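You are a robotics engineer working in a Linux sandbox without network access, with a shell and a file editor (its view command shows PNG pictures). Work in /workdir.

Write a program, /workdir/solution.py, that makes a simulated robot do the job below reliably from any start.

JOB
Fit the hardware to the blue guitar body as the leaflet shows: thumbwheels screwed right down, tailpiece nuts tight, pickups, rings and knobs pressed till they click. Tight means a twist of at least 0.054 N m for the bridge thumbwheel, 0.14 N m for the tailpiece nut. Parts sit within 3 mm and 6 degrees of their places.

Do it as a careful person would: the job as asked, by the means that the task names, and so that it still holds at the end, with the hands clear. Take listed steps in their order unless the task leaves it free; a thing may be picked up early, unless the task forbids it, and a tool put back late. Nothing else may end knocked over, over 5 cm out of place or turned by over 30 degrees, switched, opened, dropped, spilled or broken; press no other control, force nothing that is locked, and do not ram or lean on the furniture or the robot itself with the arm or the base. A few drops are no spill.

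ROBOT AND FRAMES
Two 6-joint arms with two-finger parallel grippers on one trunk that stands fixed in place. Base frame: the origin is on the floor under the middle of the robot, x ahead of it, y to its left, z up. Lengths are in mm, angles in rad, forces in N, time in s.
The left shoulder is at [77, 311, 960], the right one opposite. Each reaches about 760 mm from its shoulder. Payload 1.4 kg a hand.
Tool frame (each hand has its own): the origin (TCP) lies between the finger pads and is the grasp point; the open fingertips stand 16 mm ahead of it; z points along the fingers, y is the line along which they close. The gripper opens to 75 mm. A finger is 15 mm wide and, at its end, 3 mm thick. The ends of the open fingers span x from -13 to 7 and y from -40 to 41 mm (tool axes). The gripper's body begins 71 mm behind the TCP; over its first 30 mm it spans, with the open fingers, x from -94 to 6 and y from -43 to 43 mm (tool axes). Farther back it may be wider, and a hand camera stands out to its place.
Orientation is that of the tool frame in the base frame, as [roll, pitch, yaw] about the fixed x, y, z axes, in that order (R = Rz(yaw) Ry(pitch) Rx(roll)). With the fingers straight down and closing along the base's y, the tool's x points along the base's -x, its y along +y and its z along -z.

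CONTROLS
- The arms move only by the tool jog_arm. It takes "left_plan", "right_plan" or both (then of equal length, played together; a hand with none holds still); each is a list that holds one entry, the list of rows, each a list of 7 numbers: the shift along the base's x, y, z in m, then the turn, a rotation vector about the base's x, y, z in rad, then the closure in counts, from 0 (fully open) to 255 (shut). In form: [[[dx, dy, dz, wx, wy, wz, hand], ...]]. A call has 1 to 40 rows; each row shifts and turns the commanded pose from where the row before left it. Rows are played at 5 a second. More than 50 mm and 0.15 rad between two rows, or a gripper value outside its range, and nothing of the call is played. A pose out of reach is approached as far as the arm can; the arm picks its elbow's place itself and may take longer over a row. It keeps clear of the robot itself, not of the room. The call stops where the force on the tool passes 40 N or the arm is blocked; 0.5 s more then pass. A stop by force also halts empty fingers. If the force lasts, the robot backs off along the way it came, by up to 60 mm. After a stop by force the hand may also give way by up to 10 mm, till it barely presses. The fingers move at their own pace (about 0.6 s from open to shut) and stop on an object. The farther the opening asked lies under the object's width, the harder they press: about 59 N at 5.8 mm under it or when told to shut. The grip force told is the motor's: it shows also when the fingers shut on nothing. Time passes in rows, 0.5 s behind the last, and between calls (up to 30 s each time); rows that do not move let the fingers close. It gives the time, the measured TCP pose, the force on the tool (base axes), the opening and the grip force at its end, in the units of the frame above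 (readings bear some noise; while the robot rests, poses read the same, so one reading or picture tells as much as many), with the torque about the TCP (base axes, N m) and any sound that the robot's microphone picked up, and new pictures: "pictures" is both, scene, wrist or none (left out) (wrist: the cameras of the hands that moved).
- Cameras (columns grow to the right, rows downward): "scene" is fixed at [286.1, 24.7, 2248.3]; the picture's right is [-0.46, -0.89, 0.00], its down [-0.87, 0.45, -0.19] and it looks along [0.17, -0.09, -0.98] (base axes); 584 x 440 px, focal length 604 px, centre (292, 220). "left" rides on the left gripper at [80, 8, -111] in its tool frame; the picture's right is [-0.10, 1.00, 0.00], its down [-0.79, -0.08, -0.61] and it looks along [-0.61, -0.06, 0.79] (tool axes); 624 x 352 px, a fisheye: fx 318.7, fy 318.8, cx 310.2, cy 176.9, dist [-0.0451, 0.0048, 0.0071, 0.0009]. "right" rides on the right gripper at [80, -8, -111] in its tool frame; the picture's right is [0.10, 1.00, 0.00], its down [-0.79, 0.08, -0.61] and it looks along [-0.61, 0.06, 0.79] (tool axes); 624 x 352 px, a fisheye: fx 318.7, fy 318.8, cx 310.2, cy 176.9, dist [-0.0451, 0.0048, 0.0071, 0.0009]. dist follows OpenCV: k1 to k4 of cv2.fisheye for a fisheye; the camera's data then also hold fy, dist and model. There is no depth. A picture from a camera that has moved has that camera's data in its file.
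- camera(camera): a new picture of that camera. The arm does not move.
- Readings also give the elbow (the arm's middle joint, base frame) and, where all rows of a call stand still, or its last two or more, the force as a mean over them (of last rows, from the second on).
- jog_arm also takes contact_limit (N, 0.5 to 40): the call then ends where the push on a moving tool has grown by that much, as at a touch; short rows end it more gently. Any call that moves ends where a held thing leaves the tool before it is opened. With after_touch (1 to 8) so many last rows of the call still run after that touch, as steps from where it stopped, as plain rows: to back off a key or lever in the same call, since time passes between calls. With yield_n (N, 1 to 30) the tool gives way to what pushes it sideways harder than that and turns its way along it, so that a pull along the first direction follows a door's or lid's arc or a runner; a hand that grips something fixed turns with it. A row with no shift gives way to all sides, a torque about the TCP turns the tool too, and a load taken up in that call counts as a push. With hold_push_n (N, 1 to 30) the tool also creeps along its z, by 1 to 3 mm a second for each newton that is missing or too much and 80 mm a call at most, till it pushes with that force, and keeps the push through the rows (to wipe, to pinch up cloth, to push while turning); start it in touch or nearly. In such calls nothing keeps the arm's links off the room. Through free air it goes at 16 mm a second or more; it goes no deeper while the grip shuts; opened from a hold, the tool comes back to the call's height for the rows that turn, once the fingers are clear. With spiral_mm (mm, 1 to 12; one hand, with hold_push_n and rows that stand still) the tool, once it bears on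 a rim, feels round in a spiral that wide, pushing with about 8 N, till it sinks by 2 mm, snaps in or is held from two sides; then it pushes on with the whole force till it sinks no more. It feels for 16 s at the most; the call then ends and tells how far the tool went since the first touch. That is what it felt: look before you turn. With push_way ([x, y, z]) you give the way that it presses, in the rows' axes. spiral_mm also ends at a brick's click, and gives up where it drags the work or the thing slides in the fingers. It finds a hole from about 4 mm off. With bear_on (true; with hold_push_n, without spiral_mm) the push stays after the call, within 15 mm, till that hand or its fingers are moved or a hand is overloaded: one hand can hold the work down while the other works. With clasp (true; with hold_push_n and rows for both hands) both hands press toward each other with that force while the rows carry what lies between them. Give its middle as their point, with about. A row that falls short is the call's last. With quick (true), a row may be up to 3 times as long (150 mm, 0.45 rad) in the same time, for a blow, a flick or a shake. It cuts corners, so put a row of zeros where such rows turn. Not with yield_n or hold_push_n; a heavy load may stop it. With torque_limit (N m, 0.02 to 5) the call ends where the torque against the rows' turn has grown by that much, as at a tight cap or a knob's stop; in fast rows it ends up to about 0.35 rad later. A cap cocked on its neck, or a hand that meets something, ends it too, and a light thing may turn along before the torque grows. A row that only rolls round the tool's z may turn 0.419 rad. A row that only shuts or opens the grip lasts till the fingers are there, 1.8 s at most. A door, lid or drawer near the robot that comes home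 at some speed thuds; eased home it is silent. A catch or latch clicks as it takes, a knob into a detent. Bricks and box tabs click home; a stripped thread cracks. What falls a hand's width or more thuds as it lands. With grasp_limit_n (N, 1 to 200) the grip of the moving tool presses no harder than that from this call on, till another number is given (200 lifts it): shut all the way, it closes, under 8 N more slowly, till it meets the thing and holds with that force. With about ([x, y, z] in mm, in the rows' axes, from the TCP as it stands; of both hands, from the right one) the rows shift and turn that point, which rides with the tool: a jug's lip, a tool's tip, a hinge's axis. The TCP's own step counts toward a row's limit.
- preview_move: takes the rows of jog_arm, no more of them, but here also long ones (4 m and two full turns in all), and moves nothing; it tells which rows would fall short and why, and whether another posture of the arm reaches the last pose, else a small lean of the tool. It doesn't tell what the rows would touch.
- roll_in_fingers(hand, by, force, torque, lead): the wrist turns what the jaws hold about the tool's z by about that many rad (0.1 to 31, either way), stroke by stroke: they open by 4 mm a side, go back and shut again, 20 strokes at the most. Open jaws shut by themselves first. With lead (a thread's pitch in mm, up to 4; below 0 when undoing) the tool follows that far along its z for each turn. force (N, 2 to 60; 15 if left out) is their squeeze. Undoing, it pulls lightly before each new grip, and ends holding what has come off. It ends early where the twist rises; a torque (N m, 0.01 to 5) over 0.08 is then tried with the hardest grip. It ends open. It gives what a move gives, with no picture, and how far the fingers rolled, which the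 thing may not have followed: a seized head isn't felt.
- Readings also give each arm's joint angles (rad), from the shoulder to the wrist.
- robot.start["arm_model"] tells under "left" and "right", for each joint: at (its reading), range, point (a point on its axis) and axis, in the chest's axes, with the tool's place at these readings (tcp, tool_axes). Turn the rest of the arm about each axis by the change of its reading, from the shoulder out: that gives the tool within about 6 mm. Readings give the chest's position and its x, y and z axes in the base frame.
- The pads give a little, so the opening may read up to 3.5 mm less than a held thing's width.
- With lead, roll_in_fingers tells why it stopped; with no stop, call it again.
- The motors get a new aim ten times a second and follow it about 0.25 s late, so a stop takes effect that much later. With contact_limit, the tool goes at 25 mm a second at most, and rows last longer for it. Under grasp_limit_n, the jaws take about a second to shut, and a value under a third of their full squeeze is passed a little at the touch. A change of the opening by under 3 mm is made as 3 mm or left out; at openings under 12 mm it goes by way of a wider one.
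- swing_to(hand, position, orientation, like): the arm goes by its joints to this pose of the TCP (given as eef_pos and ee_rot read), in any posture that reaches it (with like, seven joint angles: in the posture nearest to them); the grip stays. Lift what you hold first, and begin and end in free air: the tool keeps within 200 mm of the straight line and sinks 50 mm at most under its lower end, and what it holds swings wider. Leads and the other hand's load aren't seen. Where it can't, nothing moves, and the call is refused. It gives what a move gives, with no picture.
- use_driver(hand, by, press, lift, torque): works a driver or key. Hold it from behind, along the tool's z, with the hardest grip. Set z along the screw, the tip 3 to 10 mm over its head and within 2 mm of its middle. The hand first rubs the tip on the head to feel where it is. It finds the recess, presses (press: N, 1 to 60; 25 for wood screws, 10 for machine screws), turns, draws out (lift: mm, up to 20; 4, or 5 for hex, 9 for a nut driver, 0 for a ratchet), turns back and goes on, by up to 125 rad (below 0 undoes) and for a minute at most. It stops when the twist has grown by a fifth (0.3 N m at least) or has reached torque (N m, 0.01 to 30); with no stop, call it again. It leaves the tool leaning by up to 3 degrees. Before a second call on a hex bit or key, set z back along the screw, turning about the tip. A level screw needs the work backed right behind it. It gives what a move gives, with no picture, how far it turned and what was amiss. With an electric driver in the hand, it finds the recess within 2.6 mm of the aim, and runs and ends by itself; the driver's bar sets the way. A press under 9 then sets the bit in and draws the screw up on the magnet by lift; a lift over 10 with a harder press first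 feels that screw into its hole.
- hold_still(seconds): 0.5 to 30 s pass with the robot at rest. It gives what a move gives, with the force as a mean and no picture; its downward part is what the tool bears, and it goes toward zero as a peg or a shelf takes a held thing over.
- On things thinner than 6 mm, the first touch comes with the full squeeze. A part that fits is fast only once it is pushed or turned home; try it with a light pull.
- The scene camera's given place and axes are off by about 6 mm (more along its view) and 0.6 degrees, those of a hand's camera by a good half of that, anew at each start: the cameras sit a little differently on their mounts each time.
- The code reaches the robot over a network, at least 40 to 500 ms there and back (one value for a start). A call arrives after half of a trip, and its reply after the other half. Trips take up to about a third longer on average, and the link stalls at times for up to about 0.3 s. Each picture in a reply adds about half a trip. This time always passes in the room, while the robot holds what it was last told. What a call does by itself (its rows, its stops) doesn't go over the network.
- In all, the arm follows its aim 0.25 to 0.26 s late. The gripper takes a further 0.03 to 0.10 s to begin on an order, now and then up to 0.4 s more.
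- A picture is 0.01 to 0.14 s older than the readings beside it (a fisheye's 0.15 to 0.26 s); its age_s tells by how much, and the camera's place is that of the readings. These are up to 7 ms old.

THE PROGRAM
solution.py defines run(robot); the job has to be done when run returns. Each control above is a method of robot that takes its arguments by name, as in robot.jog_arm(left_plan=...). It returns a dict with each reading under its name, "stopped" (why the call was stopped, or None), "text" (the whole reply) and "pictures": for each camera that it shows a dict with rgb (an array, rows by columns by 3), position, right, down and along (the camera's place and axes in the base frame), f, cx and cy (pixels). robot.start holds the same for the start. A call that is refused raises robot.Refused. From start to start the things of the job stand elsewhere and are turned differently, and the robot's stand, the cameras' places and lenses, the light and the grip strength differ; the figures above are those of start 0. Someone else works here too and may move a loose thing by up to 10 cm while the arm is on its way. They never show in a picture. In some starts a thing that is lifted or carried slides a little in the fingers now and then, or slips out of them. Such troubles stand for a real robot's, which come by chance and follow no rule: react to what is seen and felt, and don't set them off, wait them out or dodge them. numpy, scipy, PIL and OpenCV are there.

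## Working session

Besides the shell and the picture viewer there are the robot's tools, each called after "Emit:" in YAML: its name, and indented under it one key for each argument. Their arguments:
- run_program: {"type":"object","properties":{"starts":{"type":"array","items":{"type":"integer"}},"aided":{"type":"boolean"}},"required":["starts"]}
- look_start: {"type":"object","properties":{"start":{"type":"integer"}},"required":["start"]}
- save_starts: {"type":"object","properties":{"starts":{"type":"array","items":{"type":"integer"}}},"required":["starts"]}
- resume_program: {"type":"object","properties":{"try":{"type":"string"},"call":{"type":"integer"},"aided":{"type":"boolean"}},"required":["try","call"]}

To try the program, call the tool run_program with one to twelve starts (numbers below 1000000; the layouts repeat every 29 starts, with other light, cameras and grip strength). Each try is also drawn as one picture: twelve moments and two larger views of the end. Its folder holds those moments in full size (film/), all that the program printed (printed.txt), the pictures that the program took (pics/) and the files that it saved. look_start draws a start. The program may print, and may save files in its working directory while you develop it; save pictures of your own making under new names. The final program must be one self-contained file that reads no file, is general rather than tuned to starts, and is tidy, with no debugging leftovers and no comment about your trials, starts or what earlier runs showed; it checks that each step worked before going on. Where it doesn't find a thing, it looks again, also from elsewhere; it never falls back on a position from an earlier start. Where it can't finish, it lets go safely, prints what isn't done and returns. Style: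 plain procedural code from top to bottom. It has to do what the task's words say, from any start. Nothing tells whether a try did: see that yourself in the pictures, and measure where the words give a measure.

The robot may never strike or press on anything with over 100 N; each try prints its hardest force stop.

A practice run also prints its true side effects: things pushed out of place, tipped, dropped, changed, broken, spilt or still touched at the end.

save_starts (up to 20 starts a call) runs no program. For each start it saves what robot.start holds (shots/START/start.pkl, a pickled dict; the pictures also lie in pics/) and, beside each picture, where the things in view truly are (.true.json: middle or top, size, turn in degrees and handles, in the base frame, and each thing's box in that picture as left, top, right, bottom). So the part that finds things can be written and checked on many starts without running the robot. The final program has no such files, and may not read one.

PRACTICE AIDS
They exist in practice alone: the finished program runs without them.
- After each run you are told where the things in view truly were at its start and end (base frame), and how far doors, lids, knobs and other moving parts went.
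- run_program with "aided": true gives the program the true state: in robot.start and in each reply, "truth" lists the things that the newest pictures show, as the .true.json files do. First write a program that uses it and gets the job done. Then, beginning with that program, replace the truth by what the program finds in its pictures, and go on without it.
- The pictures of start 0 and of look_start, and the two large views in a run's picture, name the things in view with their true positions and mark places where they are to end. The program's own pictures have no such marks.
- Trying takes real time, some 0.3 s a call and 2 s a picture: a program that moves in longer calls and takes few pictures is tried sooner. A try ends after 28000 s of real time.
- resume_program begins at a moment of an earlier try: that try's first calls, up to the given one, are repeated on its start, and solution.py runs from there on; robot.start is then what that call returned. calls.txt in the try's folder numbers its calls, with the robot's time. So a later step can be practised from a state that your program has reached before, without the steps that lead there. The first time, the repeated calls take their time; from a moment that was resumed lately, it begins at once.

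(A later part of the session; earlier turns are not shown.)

```bash
cd /workdir && awk '/^STROKE 17.6 turned 5.70|^STROKE 17.8 turned 5.70/{f=1} f{print; n++} n>44{exit}' runs/023_start5/log.txt | grep -v settle | cut -c1-190; for s in 1 2 5 6 8 10 13 15 22 26 27 28; do echo "== $s"; grep "^PLAN\|^TIGHT\|^DONE [1245] " runs/023_start$s/log.txt | awk '/^PLAN/{printf "P%.0f/%.2f ",$2,$3;n=0} /^TIGHT/{n++; if(n<=4){s=$0; sub(/TIGHT \[/,"",s); sub(/\].*/,"",s); gsub(/ +/,",",s); printf "[%s] ",s}} /^DONE/{print "n="n,$2,$4}' | cut -c1-200; done
```

```text
STROKE 17.8 turned 5.70 [-0.27, -0.35, 0.07] [0.8, -0.1, -0.3] 769.0
   . 398 770.3 l [417.24 218.06 823.77] lead [ 0.06 -0.52  0.41 -0.25 -0.15 -1.12] F [2.25, -0.59, -0.68] [-0.02, 0.03, 0.04] w 30.8 0.0
   . 399 776.4 l [417.29 213.27 824.74] lead [-0.27 -0.24  0.41 -0.5   0.07 -0.6 ] F [4.0, -0.9, 0.0] [0.02, 0.06, -0.02] w 30.8 0.0
   . 400 777.2 l [417.76 215.11 824.86] lead [-0.07 -0.43  0.5  -0.56 -0.02 -0.78] F [4.2, -1.7, -1.1] [-0.01, 0.07, 0.03] w 30.8 0.0
   . 401 778.5 l [417.53 215.14 824.68] lead [-0.07 -0.49  0.44 -0.55  0.1  -0.78] F [2.7, -0.56, 0.12] [-0.01, 0.15, 0.0] w 17.6 57.4
   >> 783.1 stopped in row 16 (left hand): the torque grew by the amount asked; the commanded pose is now the measured one ['stopped in row 16 (left hand): the torque grew by the amount aske
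   . 402 783.1 l [416.04 217.41 823.98] lead [  5.67 -10.03  16.12  -6.42   0.23 -86.32] F [-2.1, 1.9, -0.8] [-0.15, 0.17, -0.22] w 17.6 57.1
STROKE 17.6 turned 6.02 [-0.15, 0.17, -0.22] [-2.1, 1.9, -0.8] 783.1
   . 403 784.4 l [415.9  216.7  823.97] lead [ 0.08 -0.05  0.11  0.01 -0.1  -1.69] F [1.46, 0.13, -0.22] [-0.02, -0.04, 0.02] w 17.6 57.1
   . 404 785.6 l [415.84 216.9  823.89] lead [ 0.3  -0.12  0.19 -0.02  0.02 -3.19] F [0.53, -0.3, 0.09] [0.13, -0.11, 0.22] w 17.6 56.7
   . 405 786.8 l [415.8  216.87 823.71] lead [ 0.34 -0.09  0.15  0.09  0.   -3.67] F [3.16, -1.63, 0.57] [0.12, 0.0, 0.27] w 17.6 56.8
TIGHT [0.02 0.22 0.27] [0.12, 0.0, 0.27] [([422.0, 222.0, 810.0], 151.0, 0, [803.0, 818.0])]
   . 406 788.2 l [416.32 217.87 823.58] lead [ 0.31 -0.17  0.17  0.01 -0.01 -1.98] F [2.15, -0.28, 0.26] [0.02, -0.02, 0.06] w 30.6 0.1
   . 407 792.1 l [415.43 213.74 822.4 ] lead [-0.14 -0.   -0.47  0.16  0.18 -1.39] F [1.7, -0.4, 0.8] [-0.02, 0.06, -0.09] w 30.6 0.0
   . 408 792.9 l [415.71 213.82 823.1 ] lead [-0.18  0.11 -0.57  0.15  0.26 -1.57] F [1.3, -0.2, -0.8] [-0.02, -0.03, -0.01] w 30.6 0.2
   . 409 793.7 l [415.75 214.03 822.79] lead [-0.14  0.27 -0.69  0.34  0.24 -1.54] F [2.3, -0.3, -0.4] [-0.01, 0.05, -0.02] w 30.6 0.1
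   . 410 794.5 l [416.24 214.58 824.07] lead [-0.22  0.31 -0.57  0.05  0.11 -1.91] F [4.0, 0.1, -0.2] [0.04, 0.09, -0.01] w 30.6 0.0
   . 411 795.8 l [417.35 214.56 823.86] lead [-0.22  0.29 -0.66  0.5   0.07 -1.97] F [1.06, -0.11, 0.11] [0.0, -0.13, 0.02] w 17.8 56.7
   >> 796.8 stopped in row 2 (left hand): the torque grew by the amount asked; the commanded pose is now the measured one ['stopped in row 2 (left hand): the torque grew by the amount asked;
   . 412 796.8 l [417.63 214.84 823.82] lead [  8.52 -20.02  28.17  -8.14  -0.42  24.27] F [2.4, 0.1, 0.8] [0.13, -0.19, -0.12] w 17.6 57.3
STROKE 17.6 turned 6.06 [0.13, -0.19, -0.12] [2.4, 0.1, 0.8] 796.8
   . 413 798.0 l [417.02 215.11 823.83] lead [ 0.04  0.17 -0.28 -0.13  0.02 -1.62] F [-1.53, -0.82, -0.12] [0.07, -0.02, 0.06] w 17.6 57.1
   . 414 799.2 l [416.6  215.09 823.92] lead [ 0.03  0.45 -0.69  0.24  0.02 -2.26] F [-1.57, -0.24, 0.16] [0.0, 0.03, 0.13] w 17.6 57.0
   . 415 800.4 l [416.99 215.31 823.76] lead [ 0.06  0.37 -0.61  0.16 -0.07 -2.12] F [-2.24, 0.23, 0.23] [0.04, -0.23, 0.18] w 17.6 57.0
TIGHT [0.06 0.13 0.18] [0.04, -0.23, 0.18] [([422.0, 222.0, 810.0], 154.0, 0, [803.0, 818.0])]
   . 416 801.8 l [416.47 215.36 823.84] lead [-0.    0.46 -0.68  0.31 -0.05 -1.32] F [-1.93, -0.02, -0.5] [0.0, 0.01, 0.04] w 30.4 0.1
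   . 417 802.9 l [415.66 215.36 822.33] lead [ 0.02 -0.09 -0.31  0.07  0.07 -0.71] F [3.1, -0.5, -0.7] [0.0, 0.01, 0.02] w 30.4 0.1
   . 418 803.7 l [416.11 215.32 823.08] lead [-0.05 -0.11 -0.32 -0.02  0.1  -0.97] F [2.1, -0.7, -0.6] [0.01, 0.0, 0.02] w 30.4 0.0
   . 419 804.9 l [416.99 215.24 823.33] lead [-0.09 -0.06 -0.37  0.27  0.07 -1.02] F [1.41, -0.4, 0.01] [0.0, -0.04, 0.0] w 17.6 57.2
   >> 805.9 stopped in row 2 (left hand): the torque grew by the amount asked; the commanded pose is now the measured one ['stopped in row 2 (left hand): the torque grew by the amount asked;
   . 420 805.9 l [417.56 215.33 823.64] lead [  8.61 -20.23  28.43  -8.29  -0.36  25.28] F [2.1, 0.6, 2.7] [0.1, -0.25, -0.14] w 17.4 56.6
STROKE 17.4 turned 6.11 [0.1, -0.25, -0.14] [2.1, 0.6, 2.7] 805.9
   . 421 807.1 l [417.14 215.35 823.57] lead [-0.03  0.31 -0.52  0.21  0.   -1.63] F [0.31, -0.19, 0.05] [-0.08, 0.11, 0.05] w 17.4 56.9
   . 422 808.4 l [417.02 215.31 823.44] lead [ 0.02  0.37 -0.64  0.27  0.02 -2.1 ] F [-3.07, -0.47, 0.11] [0.05, 0.13, 0.14] w 17.6 56.8
   . 423 809.6 l [417.06 215.29 823.43] lead [-0.01  0.44 -0.77  0.42  0.04 -2.13] F [-2.97, -0.05, 0.06] [-0.04, 0.05, 0.16] w 17.4 57.5
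TIGHT [0.05 0.14 0.16] [-0.04, 0.05, 0.16] [([422.0, 222.0, 810.0], 155.0, 0, [803.0, 818.0])]
   . 424 811.0 l [416.45 215.36 823.43] lead [ 0.    0.4  -0.71  0.39  0.06 -1.09] F [-1.28, -0.07, -0.55] [-0.01, -0.06, 0.02] w 30.4 0.0
   . 425 812.0 l [416.26 215.26 822.02] lead [ 0.04 -0.22 -0.2   0.15  0.12 -0.52] F [1.5, -0.6, -0.6] [-0.01, -0.02, -0.05] w 30.4 0.0
   . 426 812.8 l [416.05 215.27 823.62] lead [ 0.04  0.01 -0.6   0.42  0.15 -0.71] F [-2.0, -0.4, -0.8] [0.0, -0.03, 0.03] w 30.4 0.1
== 1
P0/1.80 [0.26,0.37,0.35] [0.11,0.13,0.25] n=2 1 True
P0/1.80 [0.14,0.27,0.28] [0.08,0.04,0.09] [,0.06,0.06,-0.02] [0.1,0.26,0.34] P0/1.80 [0.09,0.11,0.07] [0.09,0.14,0.14] [0.12,0.11,0.1,] [0.12,0.25,0.31] n=21 2 True
P0/1.80 [0.04,0.09,0.06] [0.04,0.07,0.15] [0.07,0.12,0.1,] [0.08,0.16,0.15] P0/1.80 [0.07,0.14,0.13] [0.06,0.17,0.18] [0.07,0.14,0.16] [0.06,0.12,0.17] n=63 4 True
P0/1.80 [0.14,0.17,0.24] [0.09,0.2,0.21] [0.19,0.18,0.19] [0.05,0.2,0.23] P0/1.80 [0.03,0.17,0.21] [0.1,0.19,0.2,] [0.15,0.17,0.21] [0.03,0.22,0.27] P0/1.80 [0.12,0.13,0.24] [0.08,0.21,0.24] [0.09,0.1
== 2
P0/1.80 [0.26,0.37,0.34] [0.1,0.12,0.29] n=2 1 True
P0/1.80 [0.1,0.09,0.18] [0.1,0.06,0.09] [0.06,0.16,0.14] [0.09,0.09,0.05] n=10 2 True
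P0/1.80 [0.14,0.28,0.33] [0.06,0.21,0.3,] n=2 4 True
P0/1.80 [0.13,0.28,0.3,] [0.06,0.23,0.26] n=2 5 True
== 5
P0/1.80 [0.11,0.25,0.18] [0.1,0.13,0.34] n=2 1 True
P0/1.80 [0.12,0.34,0.36] [0.12,0.13,0.26] n=2 2 True
P0/1.80 [0.02,0.22,0.27] [0.06,0.13,0.18] [0.05,0.14,0.16] [0.05,0.15,0.17] P0/1.80 [0.04,0.14,0.2,] [0.01,0.13,0.16] [0.05,0.03,0.18] [0.09,0.18,0.19] P0/1.80 [0.05,0.17,0.15] [0.06,0.16,0.15] [0.06,
P0/1.80 [0.13,0.2,0.25] [0.08,0.29,0.28] [0.07,0.29,0.35] n=3 5 True
== 6
P6/0.90 [0.09,0.24,0.32] [0.08,0.22,0.3,] n=2 1 True
P0/1.80 [0.19,0.27,0.2,] [0.12,0.14,0.3,] n=2 2 True
P0/1.80 [0.09,0.26,0.23] [0.09,0.15,0.17] [0.12,0.12,0.13] [0.1,0.12,0.18] P0/1.80 [0.11,0.15,0.19] [0.14,0.2,0.21] [0.07,0.18,0.15] [0.08,0.17,0.2,] P0/1.80 [0.11,0.15,0.19] [0.13,0.18,0.19] [0.09,0.
P0/1.80 [0.11,0.35,0.36] [0.11,0.26,0.27] n=2 5 True
== 8
P8/0.75 [0.11,0.23,0.33] [0.12,0.13,0.27] n=2 1 True
P4/0.45 [0.11,0.19,0.32] [0.07,0.15,0.28] n=2 2 True
P0/1.80 [0.05,0.25,0.29] [0.02,0.21,0.35] n=2 4 True
P0/1.80 n=0 5 REFUSED
== 10
P16/1.20 [0.22,0.2,0.21] [0.12,0.15,0.15] n=2 1 True
P6/0.45 [0.11,0.26,0.28] [0.12,0.16,0.08] [0.13,0.16,0.12] [0.11,0.13,0.17] n=5 2 True
P4/0.75 [0.09,0.16,0.2,] [0.05,0.19,0.2,] [0.01,0.18,0.28] [-0.02,0.16,0.29] n=6 4 True
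P0/1.80 [0.03,0.26,0.29] [0.06,0.19,0.28] n=2 5 True
== 13
P18/1.05 [0.11,0.34,0.43] [0.12,0.28,0.31] n=2 1 True
P6/0.75 [0.09,0.28,0.29] [0.14,0.16,0.29] n=2 2 True
P6/0.60 [0.11,0.28,0.25] [0.05,0.2,0.27] n=2 4 True
P0/1.80 [0.03,0.17,0.19] [0.06,0.17,0.16] [0.05,0.15,0.18] [0.08,0.16,0.19] P0/1.80 [0.1,0.16,0.18] [0.04,0.16,0.22] [0.07,0.31,0.24] [0.01,0.15,0.15] P0/1.80 [0.05,0.15,0.21] [0.07,0.11,0.16] [0.2,0.
== 15
P0/1.80 [0.15,0.32,0.23] [0.07,0.1,0.17] [0.1,0.18,0.28] [0.15,0.17,0.27] n=4 1 True
P0/1.80 [0.19,0.33,0.34] [0.1,0.25,0.34] n=2 2 True
P0/1.80 [0.04,0.22,0.24] [0.07,0.23,0.21] [0.08,0.16,0.18] [0.07,0.22,0.2,] P0/1.80 [0.1,0.17,0.23] [0.04,0.25,0.29] [0.13,0.24,0.27] n=3 4 True
P0/1.80 [0.13,0.25,0.29] [0.1,0.35,0.32] n=2 5 True
== 22
P0/1.80 [0.16,0.28,0.29] [0.09,0.09,0.29] n=2 1 True
P0/1.80 [0.11,0.18,0.17] [0.12,0.22,0.33] n=2 2 True
P0/1.80 n=0 4 REFUSED
P0/1.80 [0.06,0.2,0.23] [0.1,0.31,0.28] [0.14,0.33,0.31] n=3 5 True
== 26
P0/1.80 [0.22,0.37,0.39] [0.07,0.13,0.28] n=2 1 True
P0/1.80 [0.16,0.38,0.42] [0.15,0.16,0.31] n=2 2 True
P0/1.80 [0.07,0.23,0.23] [0.09,0.19,0.06] [0.01,0.13,0.09] [0.05,0.11,0.19] P0/1.80 [0.14,0.08,0.07] [0.03,0.09,0.09] [0.05,0.21,0.17] [0.07,0.12,0.13] P0/1.80 [0.08,0.11,0.12] [0.12,0.2,0.2,] [0.06,0
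P0/1.80 [0.12,0.23,0.25] [0.07,0.21,0.32] n=2 5 True
== 27
P2/0.45 [0.24,0.43,0.42] [0.08,0.15,0.26] n=2 1 True
P0/1.80 n=0 2 REFUSED
P0/1.80 [0.09,0.19,0.19] [0.13,0.24,0.2,] [0.08,0.16,0.18] [0.08,0.16,0.18] P0/1.80 [0.09,0.18,0.21] [0.09,0.24,0.29] [0.02,0.21,0.17] [0.05,0.17,0.26] P0/1.80 [0.07,0.17,0.2,] [0.17,0.15,0.23] [0.1,0
P0/1.80 [0.07,0.28,0.29] [0.15,0.3,0.35] n=2 5 True
== 28
P6/0.90 [0.19,0.27,0.31] [0.12,0.17,0.26] n=2 1 True
P6/0.90 [0.17,0.24,0.31] [0.12,0.23,0.29] n=2 2 True
P0/1.80 [0.15,0.24,0.26] [0.12,0.24,0.29] n=2 4 True
P0/1.80 [0.07,0.28,0.31] [0.18,0.36,0.32] n=2 5 True
```

```bash
cd /workdir && cat > seg.sh <<'E'
#!/bin/bash
# seg.sh RUN STEP [head] [width]
awk -v a="^DONE $(($2-1)) " -v b="^DONE $2 " -v z=$2 '(z==0&&/^READY/)||$0~a{f=1;next} f{print} $0~b{exit}' runs/$1/log.txt | grep -v "^   \. \|settle\|^CHECK" | sed 's/; the commanded.*//; s/  */ /g' | cut -c1-${4:-170} | head -${3:-30}
E
chmod +x seg.sh; echo 1/13; ./seg.sh 023_start1 13 16; echo 8/11; ./seg.sh 023_start8 11 30; echo 28/7; ./seg.sh 023_start28 7 30;  echo 27/6; ./seg.sh 023_start27 6 16
```

```text
1/13
FOUND gold knob 0.89 [438.3 318.43 746. ] 0.95 6574.3
FETCH gold knob [ 0. 0. 0. 30. 0. -0.]
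 Z [438.27 318.33 744.86] 746.0 [([437.0, 316.0, 754.0], 112.0, 0, [746.0, 762.0])]
 Z [438.57 318.4 745.35] 746.0 [([437.0, 316.0, 754.0], 112.0, 0, [746.0, 762.0])]
grip 23.5 [ 0.01 -0.28 22.51]
NOT SEEN True
PUT BACK
FOUND gold knob 1.19 [437.88 320.26 746. ] 0.89 6601.9
FETCH gold knob [ 0. 0. 0. 30. 0. -0.]
 Z [437.52 319.94 745.75] 746.0 [([436.0, 317.0, 754.0], 112.0, 0, [746.0, 762.0])]
 Z [437.94 319.58 745.53] 746.0 [([436.0, 317.0, 754.0], 112.0, 0, [746.0, 762.0])]
grip 23.5 [-0.33 -1.25 22.33]
NOT SEEN True
PUT BACK
FOUND gold knob 1.17 [437. 321.8 746. ] 0.89 6632.2
FETCH gold knob [ 0. 0. 0. 30. 0. -0.]
8/11
FOUND black knob 0.97 [376.24 181.96 746. ] 1.0 1712.8
FETCH black knob [-30. 0. 0. 0. 0. -0.]
 Z [376.21 181.33 745.68] 746.0 [([382.0, 181.0, 754.0], 140.0, 0, [746.0, 762.0])]
 Z [376.26 181.33 745.66] 746.0 [([382.0, 181.0, 754.0], 140.0, 0, [746.0, 762.0])]
grip 23.7 [ 1.42 -1.2 23.69]
before [ 0.75 0.76 17.08 -0.11 -0.06 0.1 ]
touch [-1.09 0.65 5.84 -0.11 0.28 0.17]
peck 0.5 [-1.09 0.37 5.9 -0.17 0.34 0.2 ] [ 0.9 -0.04 23.7 -0. -179.7 -0.02] [([264.0, -41.0, 799.0], 111.0, 0, [791.0, 807.0])]
ON 0
down [-0.96 0.42 3.07 -0.17 0.23 0.2 ]
SEATED black knob None 0 [0. 0. 0. 0. 0. 0.] [([264.0, -41.0, 796.0], 111.0, 0, [788.0, 804.0])]
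SEATED black knob 0 0 [0. 0. 0. 0. 0. 0.] [([264.0, -41.0, 796.0], 111.0, 0, [788.0, 804.0])]
SEATED black knob 0.5 0 [0. 0. 0. 0. 0. 0.] [([264.0, -41.0, 796.0], 111.0, 0, [788.0, 804.0])]
SEATED black knob -0.5 0 [0. 0. 0. 0. 0. 0.] [([264.0, -41.0, 796.0], 111.0, 0, [788.0, 804.0])]
 >> 1767.5 None ['heard: snap']
PUSH 30 12.9 [258.7 -42.21 818.42] [([264.0, -41.0, 795.0], 111.0, 0, [787.0, 803.0])]
SEATED black knob None 0 [0. 0. 0. 0. 0. 0.] [([264.0, -41.0, 795.0], 111.0, 0, [787.0, 803.0])]
SEATED black knob 0 0 [0. 0. 0. 0. 0. 0.] [([264.0, -41.0, 795.0], 111.0, 0, [787.0, 803.0])]
SEATED black knob 0.5 0 [0. 0. 0. 0. 0. 0.] [([264.0, -41.0, 795.0], 111.0, 0, [787.0, 803.0])]
SEATED black knob -0.5 0 [0. 0. 0. 0. 0. 0.] [([264.0, -41.0, 795.0], 111.0, 0, [787.0, 803.0])]
SEATED black knob None 0 [0. 0. 0. 0. 0. 0.] [([264.0, -41.0, 795.0], 111.0, 0, [787.0, 803.0])]
SEATED black knob 0 0 [0. 0. 0. 0. 0. 0.] [([264.0, -41.0, 795.0], 111.0, 0, [787.0, 803.0])]
SEATED black knob 0.5 0 [0. 0. 0. 0. 0. 0.] [([264.0, -41.0, 795.0], 111.0, 0, [787.0, 803.0])]
SEATED black knob -0.5 0 [0. 0. 0. 0. 0. 0.] [([264.0, -41.0, 795.0], 111.0, 0, [787.0, 803.0])]
SEATED black knob None 0 [0. 0. 0. 0. 0. 0.] [([264.0, -41.0, 795.0], 111.0, 0, [787.0, 803.0])]
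SEATED black knob 0 0 [0. 0. 0. 0. 0. 0.] [([264.0, -41.0, 795.0], 111.0, 0, [787.0, 803.0])]
SEATED black knob 0.5 0 [0. 0. 0. 0. 0. 0.] [([264.0, -41.0, 795.0], 111.0, 0, [787.0, 803.0])]
SEATED black knob -0.5 0 [0. 0. 0. 0. 0. 0.] [([264.0, -41.0, 795.0], 111.0, 0, [787.0, 803.0])]
DONE 11 black knob False 1801.6
28/7
FOUND silver pickup 0.99 [ 578.83 -490.24 746. ] 0.9 1614.2
FETCH silver pickup [ 3.43 22. -0. ]
 Z [ 579.69 -490.16 745.95] 746.0 [([592.0, -485.0, 760.0], -86.0, 0, [746.0, 774.0])]
 Z [ 579.8 -490.22 746.12] 746.0 [([592.0, -485.0, 760.0], -86.0, 0, [746.0, 774.0])]
grip 37.2 [ 9.94 -0.26 34.34]
NOT SEEN True
PUT BACK
FOUND silver pickup 0.95 [ 577.01 -488.89 746. ] 0.92 1649.8
FETCH silver pickup [ 3.74 22. -0. ]
 Z [ 578.59 -488.36 746.35] 746.0 [([591.0, -484.0, 760.0], -86.0, 0, [746.0, 774.0])]
 Z [ 578.44 -488.48 746.42] 746.0 [([591.0, -484.0, 760.0], -86.0, 0, [746.0, 774.0])]
grip 37.5 [ 7.79 -0.5 30.89]
NOT SEEN True
PUT BACK
FOUND silver pickup 0.98 [ 576.79 -485.52 746. ] 0.95 1700.3
FETCH silver pickup [ 4.33 22. -0. ]
 Z [ 579.58 -485.86 746.33] 746.0 [([590.0, -480.0, 760.0], -86.0, 0, [746.0, 774.0])]
 Z [ 578.74 -485.46 746.48] 746.0 [([590.0, -480.0, 760.0], -86.0, 0, [746.0, 774.0])]
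grip 37.5 [ 9.79 -1.39 31.74]
NOT SEEN True
PUT BACK
FOUND silver pickup 1.01 [ 577.44 -482.85 746. ] 0.88 1747.9
FETCH silver pickup [ 3.48 22. -0. ]
 Z [ 578.74 -482.6 744.88] 746.0 [([591.0, -477.0, 760.0], -86.0, 0, [746.0, 774.0])]
 Z [ 578.38 -482.54 745.67] 746.0 [([591.0, -477.0, 760.0], -86.0, 0, [746.0, 774.0])]
grip 37.5 [ 8.47 -1.35 31.49]
before [0.56 0.09 4. 0. 0.02 0.28]
touch [-0.36 0.7 -3.1 0.04 0. 0.16]
peck 0.63 [ 0.4 0.48 -8.07 0.14 -0.47 0.12] [ 8.9 -0.01 31.01 0.32 -157.9 0.19] [([441.0, -209.0, 791.0], -50.0, 0, [777.0, 805.0])]
ON 0
27/6
FOUND black pickup 1.14 [ 591.15 -358.83 746. ] 0.41 4805.1
FETCH black pickup [ 82.13 2. -10. -97.87 2. 10. ]
 Z [ 590.42 -358.38 746.53] 746.0 [([588.0, -365.0, 760.0], -8.0, 0, [746.0, 774.0])]
 Z [ 590.03 -357.97 746.3 ] 746.0 [([588.0, -365.0, 760.0], -8.0, 0, [746.0, 774.0])]
grip 38.1 [ 0.39 4.68 34.8 ]
NOT SEEN True
PUT BACK
FOUND black pickup 1.09 [ 590.34 -357.63 746. ] 0.41 4845.2
FETCH black pickup [ 81.5 2. -10. -98.5 2. 10. ]
 Z [ 591.63 -357.76 745.73] 746.0 [([588.0, -364.0, 760.0], -9.0, 0, [746.0, 774.0])]
 Z [ 591.22 -357.43 746. ] 746.0 [([588.0, -364.0, 760.0], -9.0, 0, [746.0, 774.0])]
grip 38.2 [-0.73 5.34 34.09]
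NOT SEEN True
PUT BACK
FOUND black pickup 1.1 [ 590.9 -359.72 746. ] 0.44 4900.8
FETCH black pickup [ 82.18 2. -10. -97.82 2. 10. ]
```

```bash
cd /workdir && grep -n "force on\|40 N\|blocked" runs/023_start28/log.txt | awk '{print $3}' | tr '\n' ' '; echo; echo 28/11; ./seg.sh 023_start28 11 24; echo 28/2;  ./seg.sh 023_start28 2 40 140 | grep -v STROKE; echo 26/6; ./seg.sh 023_start26 6 24
```

```text
417.1 420.8 423.9 427.0 430.4 434.2 438.5 444.9 447.9 450.7 453.6 456.7 460.1 463.8 470.0 473.1 475.8 478.7 481.8 485.1 488.7 495.1 498.1 500.9 503.9 507.0 510.3 513.9 520.4 523.4 526.2 529.2 532.3 535.6 539.3 545.6 548.6 551.5 554.6 557.1 559.8 562.6 568.8 649.4 668.2 670.4 672.8 674.9 677.9 680.6 683.3 686.0 692.4 724.1 743.3 745.4 747.8 750.1 752.8 755.4 757.9 760.5 767.5 3109.0 
28/11
 >> 1968.9 None ["left hand out of reach, approached as far as the arm can: row 1 (row 1: the arm would meet the robot's body; short by 15.0 mm and 0.07 rad)"]
FOUND black knob 0.93 [375.19 189.88 746. ] 0.98 1972.5
FETCH black knob [-30. 0. 0. 0. 0. -0.]
 Z [375.21 189.72 746.66] 746.0 [([389.0, 193.0, 754.0], 14.0, 0, [746.0, 762.0])]
 Z [375.11 189.73 746.43] 746.0 [([389.0, 193.0, 754.0], 14.0, 0, [746.0, 762.0])]
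grip 23.4 [ 0.76 -0.7 23.8 ]
 >> 1989.0 None ["left hand out of reach, approached as far as the arm can: row 2 (row 2: the arm would meet the robot's body; short by 3.0 mm and 0.0 rad)"]
 >> 1989.9 None ["left hand out of reach, approached as far as the arm can: row 1 (row 1: the arm would meet the robot's body; short by 5.0 mm and 0.0 rad)"]
 >> 1990.7 None ["left hand out of reach, approached as far as the arm can: row 1 (row 1: the arm would meet the robot's body; short by 6.0 mm and 0.0 rad)"]
 >> 1991.4 None ["left hand out of reach, approached as far as the arm can: row 1 (row 1: the arm would meet the robot's body; short by 8.0 mm and 0.0 rad)"]
 >> 1992.2 None ["left hand out of reach, approached as far as the arm can: row 1 (row 1: the arm would meet the robot's body; short by 10.0 mm and 0.017 rad)"]
 >> 1993.0 None ["left hand out of reach, approached as far as the arm can: row 1 (row 1: the arm would meet the robot's body; short by 6.0 mm and 0.0 rad)"]
 >> 1993.8 None ["left hand out of reach, approached as far as the arm can: row 1 (row 1: the arm would meet the robot's body; short by 7.0 mm and 0.0 rad)"]
before [-1.19 1.63 21.97 -0.14 0.34 0. ]
 >> 1995.4 None ["left hand out of reach, approached as far as the arm can: row 5 (row 5: the arm would meet the robot's body; short by 4.0 mm and 0.0 rad)"]
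touch [-0.94 1.63 22.07 -0.14 0.34 0. ]
 >> 1996.2 None ["left hand out of reach, approached as far as the arm can: row 1 (row 1: the arm would meet the robot's body; short by 25.0 mm and 0.017 rad)"]
peck 0.74 [-1.55 1.65 21.46 -0.16 0.51 -0.01] [ 0.43 0.01 24.06 -0. -178.75 -0. ] [([205.0, -118.0, 814.0], -29.0, 1, [806.0, 823.0])]
 >> 1999.0 None ["left hand out of reach, approached as far as the arm can: row 1 (row 1: the arm would meet the robot's body; short by 6.0 mm and 0.017 rad)"]
 >> 1999.8 None ["left hand out of reach, approached as far as the arm can: row 1 (row 1: the arm would meet the robot's body; short by 4.0 mm and 0.017 rad)"]
 >> 2000.6 None ["left hand out of reach, approached as far as the arm can: row 1 (row 1: the arm would meet the robot's body; short by 5.0 mm and 0.017 rad)"]
 >> 2001.4 None ["left hand out of reach, approached as far as the arm can: row 1 (row 1: the arm would meet the robot's body; short by 6.0 mm and 0.017 rad)"]
 >> 2002.2 None ["left hand out of reach, approached as far as the arm can: row 1 (row 1: the arm would meet the robot's body; short by 7.0 mm and 0.017 rad)"]
 >> 2002.9 None ["left hand out of reach, approached as far as the arm can: row 1 (row 1: the arm would meet the robot's body; short by 9.0 mm and 0.017 rad)"]
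28/2
FOUND thumbwheel 0.93 [559.92 198.59 753. ] 0.98 396.1
FETCH thumbwheel [ 0. 10. -0. -30. 10. 0.]
 Z [565.52 198.5 754.17] 746.0 [([575.0, 202.0, 755.0], -94.0, 44, [745.0, 766.0])]
 Z [564.66 198.57 753.58] 746.0 [([575.0, 202.0, 755.0], -94.0, 44, [745.0, 766.0])]
grip 20.1 [-0.68 -1.2 14.83]
 >> 417.1 stopped in row 18 (left hand): the arm was blocked (hand on something outside)
 >> 420.8 stopped in row 13 (left hand): the arm was blocked (hand on something outside)
 >> 423.9 stopped in row 13 (left hand): the arm was blocked (hand on something outside)
 >> 427.0 stopped in row 13 (left hand): the arm was blocked (hand on something outside)
 >> 430.4 stopped in row 14 (left hand): the arm was blocked (hand on something outside)
 >> 434.2 stopped in row 16 (left hand): the force on the tool passed its limit at 40 N (the readings are from after the stop)
 >> 438.5 stopped in row 19 (left hand): the arm was blocked (hand on something outside)
before [-52.17 -3.59 4.92 -1.21 -37.55 -1.98]
touch [-54.08 -7.53 5.47 -1.85 -36.89 -2.21]
peck 0.59 [-29.84 -5.76 6.09 -1.91 -37.03 -2.65] [ -2.45 0.23 10.45 0.26 144.19 0.13] [([342.0, -25.0, 791.0], -128.0, 16, [784.0, 798.0])]
 >> 444.9 stopped in row 12 (left hand): the arm was blocked (hand on something outside)
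 >> 447.9 stopped in row 12 (left hand): the arm was blocked (hand on something outside)
 >> 450.7 stopped in row 12 (left hand): the arm was blocked (hand on something outside)
 >> 453.6 stopped in row 12 (left hand): the arm was blocked (hand on something outside)
 >> 456.7 stopped in row 13 (left hand): the arm was blocked (hand on something outside)
 >> 460.1 stopped in row 14 (left hand): the force on the tool passed its limit at 41 N (the readings are from after the stop)
 >> 463.8 stopped in row 16 (left hand): the force on the tool passed its limit at 41 N (the readings are from after the stop)
before [-28.45 -6.55 5.93 -2.31 -39.87 -4.06]
touch [-30.18 -9.84 6.61 -2.99 -39.24 -3.8 ]
peck 0.49 [-30.19 -10.29 6.61 -2.92 -39.12 -3.99] [ -2.68 0.24 10.35 0.43 144.1 0.18] [([338.0, -28.0, 791.0], -128.0, 14, [785.0, 798.0])]
 >> 470.0 stopped in row 12 (left hand): the arm was blocked (hand on something outside)
 >> 473.1 stopped in row 12 (left hand): the arm was blocked (hand on something outside)
 >> 475.8 stopped in row 11 (left hand): the arm was blocked (hand on something outside)
 >> 478.7 stopped in row 12 (left hand): the arm was blocked (hand on something outside)
 >> 481.8 stopped in row 13 (left hand): the arm was blocked (hand on something outside)
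 >> 485.1 stopped in row 14 (left hand): the arm was blocked (hand on something outside)
 >> 488.7 stopped in row 16 (left hand): the force on the tool passed its limit at 42 N (the readings are from after the stop)
before [-28.76 -12.1 5.72 -2.3 -39.45 -3.9 ]
touch [-29.51 -15.21 7.07 -3.27 -38.75 -3.56]
peck 0.57 [-30.83 -15.88 6.38 -3.23 -38.49 -3.75] [ -2.98 0.22 10.6 0.47 144.08 0.16] [([333.0, -30.0, 791.0], -128.0, 13, [785.0, 797.0])]
 >> 495.1 stopped in row 12 (left hand): the arm was blocked (hand on something outside)
 >> 498.1 stopped in row 12 (left hand): the arm was blocked (hand on something outside)
 >> 500.9 stopped in row 12 (left hand): the arm was blocked (hand on something outside)
 >> 503.9 stopped in row 12 (left hand): the arm was blocked (hand on something outside)
 >> 507.0 stopped in row 13 (left hand): the arm was blocked (hand on something outside)
26/6
FOUND black pickup 1.14 [ 590.6 -256.87 746. ] 0.67 5334.0
FETCH black pickup [-0.91 16. 0. ]
 Z [ 582.37 -254.38 754.16] 746.0 [([605.0, -244.0, 760.0], -90.0, 0, [746.0, 774.0])]
TAKE FAILED 61.9
FOUND black pickup 0.86 [ 589.5 -257.6 746. ] 0.65 5359.9
FETCH black pickup [-1.06 14. 0. ]
TAKE FAILED 61.9
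FOUND black pickup 1.16 [ 590.49 -256.46 746. ] 0.67 5391.3
FETCH black pickup [-0.75 14. 0. ]
TAKE FAILED 61.9
 >> 5402.7 stopped in row 2 (right hand): the force on the tool passed its limit at 40 N (the readings are from after the stop)
FOUND black pickup 1.13 [ 591.04 -256.74 746. ] 0.6 5420.2
FETCH black pickup [-0.75 16. 0. ]
 Z [ 582.08 -254.5 752.13] 746.0 [([605.0, -244.0, 760.0], -90.0, 0, [746.0, 774.0])]
TAKE FAILED 61.9
FOUND black pickup 0.94 [ 570.89 -255.21 746. ] 0.69 5436.5
FETCH black pickup [-0.84 12. 0. ]
TAKE FAILED 61.9
FOUND black pickup 1.13 [ 588.56 -256.94 746. ] 0.87 5483.9
FETCH black pickup [-0.5 14. 0. ]
TAKE FAILED 61.9
FOUND black pickup 1.12 [ 590.27 -256.55 746. ] 0.69 5517.3
FETCH black pickup [-0.53 16. 0. ]
 Z [ 582.07 -254.71 752.48] 746.0 [([605.0, -244.0, 760.0], -90.0, 0, [746.0, 774.0])]
```

```bash
cd /workdir; ls; wc -l src/*; cat build.py; cat ex14.py; cat src/a_base.py src/b_arm.py
```

```text
ba1.pkl
ba1.py
ba2.py
ba3.pkl
ba3.py
build.py
cal1.pkl
cal1.py
cal2.py
cal3.py
cal4.py
cal5.py
cam.py
d1.pkl
d1.py
d2.pkl
d2.py
d3.pkl
d3.py
d4.py
d5.py
d5_0.pkl
d5_1.pkl
d6.py
d7.py
d8.py
det.py
dev.py
ed.py
edge.py
ex.py
ex1.py
ex10.py
ex11.py
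ex12.py
ex13.py
ex14.py
ex2.py
ex3.py
ex4.py
ex5.py
ex6.py
ex7.py
ex8.py
ex9.py
exlib.py
fing.pkl
fing.py
fing2.py
fr.py
fr2.py
g1.py
g2.py
kin.py
lib.py
log.txt
mont.py
out0.pkl
ov.py
p1.py
p2.py
pics
runs
seg.sh
shots
show.py
sn.py
solution.py
src
src_old1
src_old2
start0
t1.py
t2.py
t3.py
t4.py
v
vw.py
  109 src/a_base.py
  199 src/b_arm.py
  265 src/c_see.py
  117 src/d_body.py
   61 src/e_parts.py
   91 src/f_work.py
  110 src/g_find.py
  257 src/h_fit.py
  110 src/i_job.py
 1319 total
import sys,pickle,numpy as np,textwrap,base64,zlib,os
def core(parts=None):
    parts=parts or sorted(f for f in os.listdir('/workdir/src') if f.endswith('.py'))
    s=''.join(open('/workdir/src/'+f).read() for f in parts)
    if 'OUTLINE_POINTS' in s:
        M=pickle.load(open('/workdir/ba3.pkl','rb'))[0]
        t=textwrap.fill(' '.join('(%.1f,~%.1f),'%tuple(p) for p in M['out']*0.997)[:-1],112,subsequent_indent='    ').replace('~',' ')
        s=s.replace('OUTLINE_POINTS',t)
    return s
if __name__=='__main__':
    s=core();open('/workdir/lib.py','w').write(s)
    if len(sys.argv)>1:
        if sys.argv[1]!='final':
            s+='\n'+open('/workdir/dev.py').read()
            if len(sys.argv)>2: s+='\nSAVED=%r\n'%base64.b64encode(zlib.compress(open(sys.argv[2],'rb').read()))
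            s+='\n'+open(sys.argv[1]).read()
        else: s=''.join(l for l in s.splitlines(True) if not l.rstrip().endswith('# dbg'))
        open('/workdir/solution.py','w').write(s)
def steps(world,first,last=14):
    arm=world['left']
    for n,(kind,place,hides) in list(enumerate(STEPS))[first:last]:
        if arm is not world[KINDS[kind]['hand']]: park(arm);arm=world[KINDS[kind]['hand']]
        try: r=fit(arm,kind,place,hides)
        except world['robot'].Refused as e: r='REFUSED %s'%e;print(_tb.format_exc());arm.update(command=read_pose(arm['reply'],arm['hand']),synced=False)
        print('DONE',n,kind,r,arm['reply']['time'])
        if r is not True: _print('FAILED',n,kind,r);clear_away(arm)
        checkpoint(world,'s%d'%n)
    clear_away(arm)
def run(robot):
    try:
        for t in robot.start.get('truth',[]): TRUTH.setdefault(t['name'],[]).append(t)
        world=new_world(robot);print('READY',get_ready(world));set_gauge(world);checkpoint(world,'near')
        steps(world,0)
    except Exception: _tb.print_exc();print(_tb.format_exc())
    finally: finish()
"""Fits the hardware to the guitar body.

The arms are soft and their readings are off by degrees, so every part is guided by the hand cameras: edge
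models of the body and of the parts are fitted to the pictures, and a Kalman filter learns the arms' errors
from these fits. Poses are 4 x 4 matrices, lengths mm, angles rad.
"""
import cv2
import numpy as np
from scipy.interpolate import CubicSpline
from scipy.spatial.transform import Rotation

UP = np.array([0.0, 0.0, 1.0])
DEG = np.pi / 180


# ---------------------------------------------------------------- geometry

def pose(place=(0, 0, 0), turn=(0, 0, 0)):
    T = np.eye(4)
    T[:3, :3] = cv2.Rodrigues(np.array(turn, float))[0]
    T[:3, 3] = place
    return T


def twist(d):
    return pose(d[:3], d[3:])


def untwist(T):
    return np.r_[T[:3, 3], Rotation.from_matrix(T[:3, :3]).as_rotvec()]


def inverse(T):
    out = np.eye(4)
    out[:3, :3] = T[:3, :3].T
    out[:3, 3] = -T[:3, 3] @ T[:3, :3]
    return out


def carry(T, points):
    return np.asarray(points, float) @ T[:3, :3].T + T[:3, 3]


def shifted(T, by):
    return pose(by) @ T


def step_between(A, B):
    """Shift and turn, in the base's axes, that take pose A to pose B."""
    return np.r_[B[:3, 3] - A[:3, 3], Rotation.from_matrix(B[:3, :3] @ A[:3, :3].T).as_rotvec()]


def stepped(A, d):
    out = pose(turn=d[3:]) @ A
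    out[:3, 3] = A[:3, 3] + d[:3]
    return out


def heading(T):
    return np.arctan2(T[1, 0], T[0, 0])


def wrapped(angle, period=2 * np.pi):
    return (angle + period / 2) % period - period / 2


def unit(v):
    return v / (np.linalg.norm(v, axis=-1, keepdims=True) + 1e-12)


def hand_pose(place, yaw, lean):
    """Fingers down, leaning by `lean` toward the direction `yaw` and closing across that direction."""
    return pose(place, (0, 0, yaw)) @ pose(turn=(0, np.pi - lean, 0))


# ---------------------------------------------------------------- cameras

def pixels(picture, points):
    """Pixels of points given in the camera's frame."""
    x, y, z = np.moveaxis(points, -1, 0)
    if 'dist' not in picture:
        return np.stack([picture['cx'] + picture['f'] * x / z, picture['cy'] + picture['f'] * y / z], -1)
    radius = np.hypot(x, y) + 1e-9
    angle = np.arctan2(radius, z)
    gain = angle * np.polyval(np.r_[picture['dist'][::-1], 1], angle ** 2) / radius
    return np.stack([picture['cx'] + picture['f'] * x * gain, picture['cy'] + picture['fy'] * y * gain], -1)


def stated_camera(picture):
    u, _, v = np.linalg.svd(np.array([picture['right'], picture['down'], picture['along']]).T)
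    T = pose(picture['position'])
    T[:3, :3] = u @ v
    return T


def sample(image, uv):
    flat = uv.reshape(-1, uv.shape[-2], 2).astype(np.float32)
    values = cv2.remap(image, flat[..., 0], flat[..., 1], cv2.INTER_CUBIC, borderMode=cv2.BORDER_REPLICATE)
    return values.reshape(uv.shape[:-1] + image.shape[2:])


def in_view(picture, uv):
    """Which pixels lie inside the picture and are not hidden by the hand."""
    rows, columns = picture['rgb'].shape[:2]
    u, v = np.moveaxis(np.round(uv).astype(int), -1, 0)
    inside = (u > 3) & (u < columns - 4) & (v > 3) & (v < rows - 4)
    if 'hidden' in picture:
        inside &= picture['hidden'][v.clip(0, rows - 1), u.clip(0, columns - 1)] == 0
    return inside


# ---------------------------------------------------------------- the arms' geometry and errors

JOINTS = [0, 1, 3, 4, 5, 6]
EASY_POSTURE = np.array([0.0, 0.8, 1.2, 1.1, 1.57, 0.0])
WORK_MIDDLE = pose((450, 0, 800))
LINK_KG = np.array([0.0, 1.3, 1.0, 0.4, 0.4, 0.9])
STIFFNESS = np.array([80.0, 80.0, 80.0, 13.0, 10.0, 10.0])      # N m per rad
FRICTION = np.array([0.15, 0.5, 0.15, 0.2, 0.2, 0.2]) * DEG     # how far a joint trails its command
BACKLASH = np.array([0.14, 0.03, 0.02, 0.05, 0.06, 0.03]) * DEG

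# The filter's state holds, for each arm, the shift and tilt of its base, six joint offsets, four sags under
# load and six local joint errors; then the pose errors of the body and of the part in work.
LOCAL_SPREAD = np.array([0.05, 0.05, 0.05, 0.15, 0.15, 0.12]) * DEG
ARM_SPREAD = np.r_[12, 9, 3, np.r_[0.2, 0.7, 0.01, 0.6, 0.6, 0.6, 3, 3, 3, 0.06, 0.15, 0.4, 1] * DEG, LOCAL_SPREAD]
ARM_SLOT = {'left': 0, 'right': 22}
BODY_SLOT, PART_SLOT, STATES = 44, 50, 56


def chain(arm, q):
    """The tool's pose for these joint angles, with each joint's place and axis."""
    T, points, axes = pose(arm['chest']), [], []
    for point, axis, angle in zip(arm['points'], arm['axes'], q - arm['zero']):
        points.append(T[:3, :3] @ point + T[:3, 3])
        axes.append(T[:3, :3] @ axis)
        joint = pose(turn=axis * angle)
        joint[:3, 3] = point - joint[:3, :3] @ point
        T = T @ joint
    return T @ arm['flange'], np.array(points), np.array(axes)


def jacobian(arm, q):
    T, points, axes = chain(arm, q)
    return T, np.c_[np.cross(axes, T[:3, 3] - points), axes].T


def joints_for(arm, goal, q=EASY_POSTURE):
    """Joint angles for a pose, and by how much they miss it."""
    weight = np.array([1, 1, 1, 200, 200, 200.0])
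    for _ in range(30):
        T, J = jacobian(arm, q)
        miss, J = step_between(T, goal) * weight, J * weight[:, None]
        if np.linalg.norm(miss) < 0.01:
            break
        change = np.linalg.solve(J.T @ J + np.eye(6), J.T @ miss)
        q = np.clip(q + change * min(1, 0.4 / np.abs(change).max()), *arm['range'])
    return q, np.linalg.norm(miss)


def weight_torques(arm, q):
    T, points, axes = chain(arm, q)
    middles = np.array([points[0], points[1:3].mean(0), points[2:4].mean(0), points[4], points[5],
                        carry(T, (-44, 0, -100))])
    return np.array([np.cross(middles[k:] - points[k], -9.81e-3 * UP) @ axes[k] @ LINK_KG[k:] for k in range(1, 5)])


def error_terms(arm, q):
    """The matrix that turns an arm's part of the filter state into errors of its joints."""
    sag = np.zeros((6, 4))
    sag[1:5] = np.diag(weight_torques(arm, q) - (11.0, 6.0, 0.6, 0.0))
    return np.c_[np.zeros((6, 6)), np.eye(6), sag, np.eye(6)]


def joint_errors(arm, q):
    return error_terms(arm, q) @ arm['world']['state'][arm['slot']]


def true_joints(arm):
    return arm['links'] + joint_errors(arm, arm['q'])


def base_error(arm):
    return WORK_MIDDLE @ twist(arm['world']['state'][arm['slot']][:6]) @ inverse(WORK_MIDDLE)


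def tool(arm):
    """Where the tool truly is, as far as is known."""
    return base_error(arm) @ chain(arm, true_joints(arm))[0]


def readings_for(arm, goal):
    """The joint readings at which the tool truly has this pose, and the miss."""
    q, miss = joints_for(arm, inverse(base_error(arm)) @ goal)
    return q - joint_errors(arm, q), miss


def within_reach(arm, goal):
    q, miss = readings_for(arm, goal)
    spare = np.array([0.1, 0.1, 0.2, 0.08, 0.1, 0.1])
    return miss < 0.5 and (q > arm['range'][0] + spare).all() and (q < arm['range'][1] - spare).all()


def read_pose(reply, hand):
    return pose(reply[hand + '_eef_pos'], Rotation.from_euler('xyz', reply[hand + '_ee_rot']).as_rotvec())


def new_arm(world, hand):
    start = world['robot'].start
    model = start['arm_model'][hand]
    u, _, v = np.linalg.svd(np.array(model['tool_axes']).T)
    flange = pose(model['tcp'])
    flange[:3, :3] = u @ v
    limits = np.array(model['range'])[JOINTS].T
    limits[0, 2] = 0.55
    arm = dict(world=world, hand=hand, slot=slice(ARM_SLOT[hand], ARM_SLOT[hand] + len(ARM_SPREAD)), flange=flange,
               chest=np.array(start['chest position']), zero=np.array(model['at'])[JOINTS], range=limits,
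               points=np.array(model['point'])[JOINTS], axes=unit(np.array(model['axis'])[JOINTS]),
               command=read_pose(start, hand), grip=0, held=None, picture=None, reply=start,
               width=start[hand + '_width'], synced=False)
    arm['q'] = arm['links'] = joints_for(arm, arm['command'], arm['zero'])[0]
    arm['mount'] = inverse(arm['command']) @ stated_camera(start['pictures'][hand])
    return arm


def take_reply(arm, reply):
    """Books a reply's readings. The farther the arm went, the less its local errors are known."""
    world, hand = arm['world'], arm['hand']
    q = joints_for(arm, read_pose(reply, hand), np.array(reply[hand + '_joint angles'])[JOINTS])[0]
    kept = np.exp(-np.linalg.norm(q - arm['q']) / 0.8)
    local = np.arange(arm['slot'].stop - 6, arm['slot'].stop)
    world['state'][local] *= kept
    world['spread'][local] *= kept
    world['spread'][:, local] *= kept
    world['spread'][local, local] += (1 - kept ** 2) * LOCAL_SPREAD ** 2
    world['spread'][local, local] += (0.4 * np.minimum(np.abs(q - arm['q']), BACKLASH + 0.02 * DEG)) ** 2
    world['clicks'] += any(sound in reply['text'].partition('heard:')[2] for sound in ('snap', 'click'))
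    arm.update(q=q, links=np.clip(arm['links'], q - BACKLASH, q + BACKLASH), reply=reply,
               width=reply[hand + '_width'], picture=reply.get('pictures', {}).get(hand))
    return reply


# ---------------------------------------------------------------- moving

def swing(arm, command):
    """Commands a pose outright, which also tells the command anew after a call has changed it."""
    angles = Rotation.from_matrix(command[:3, :3]).as_euler('xyz')
    robot, like = arm['world']['robot'], list(arm['reply'][arm['hand'] + '_joint angles'])
    arm['command'] = command
    try:
        take_reply(arm, robot.swing_to(hand=arm['hand'], position=command[:3, 3].tolist(), orientation=angles.tolist(), like=like))
        arm['synced'] = True
    except robot.Refused as refusal:
        print('swing refused', refusal)  # dbg
        arm['synced'] = False


def play(arm, commands, picture=False, grips=None, **options):
    """Sends one row for each commanded pose."""
    grips = [arm['grip']] * len(commands) if grips is None else grips
    rows = []
    for command, grip in zip(commands, grips):
        d = step_between(arm['command'], command)
        rows.append([float(v) for v in np.r_[d[:3] / 1000, d[3:]]] + [int(grip)])
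        arm.update(command=command, grip=grip)
    for first in range(0, len(rows), 40):
        pictures = 'wrist' if picture and first + 40 >= len(rows) else 'none'
        plan = {arm['hand'] + '_plan': [rows[first:first + 40]]}
        reply = take_reply(arm, arm['world']['robot'].jog_arm(**plan, pictures=pictures, **options))
        if reply['stopped'] or 'out of reach' in reply['text']:
            arm.update(command=read_pose(reply, arm['hand']), synced=False)
            break
    return reply


def line(start, end, stride=35.0):
    d = step_between(start, end)
    count = int(max(np.linalg.norm(d[:3]) / stride, np.linalg.norm(d[3:]) / 0.13)) + 1
    return [stepped(start, d * (k + 1) / count) for k in range(count)]


def command_for(arm, goal, force=(0, 0, 0)):
    """The command under which the tool has this true pose while it exerts the force."""
    q = readings_for(arm, goal)[0]
    return chain(arm, q + np.asarray(force) @ jacobian(arm, q)[1][:3] / 1000 / STIFFNESS)[0]


def move(arm, *goals, stride=35.0, picture=False, **options):
    """Goes through true poses along straight lines."""
    commands = [arm['command']]
    for goal in goals:
        commands += line(commands[-1], command_for(arm, goal), stride)
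    return play(arm, commands[1:] + commands[-1:] * picture, picture, **options)


def rise(arm, height=865):
    """Goes straight up into free air, where a command that was lost can be told anew."""
    if tool(arm)[2, 3] < height - 5:
        move(arm, shifted(tool(arm), (height - tool(arm)[2, 3]) * UP))
    if not arm['synced']:
        swing(arm, arm['command'])


def closure(opening):
    return round(255 * np.clip(1 - opening / 75, 0, 1))


def set_jaws(arm, opening, picture=False, **options):
    return play(arm, [arm['command']] * 2, picture, [closure(opening)] * 2, **options)
```

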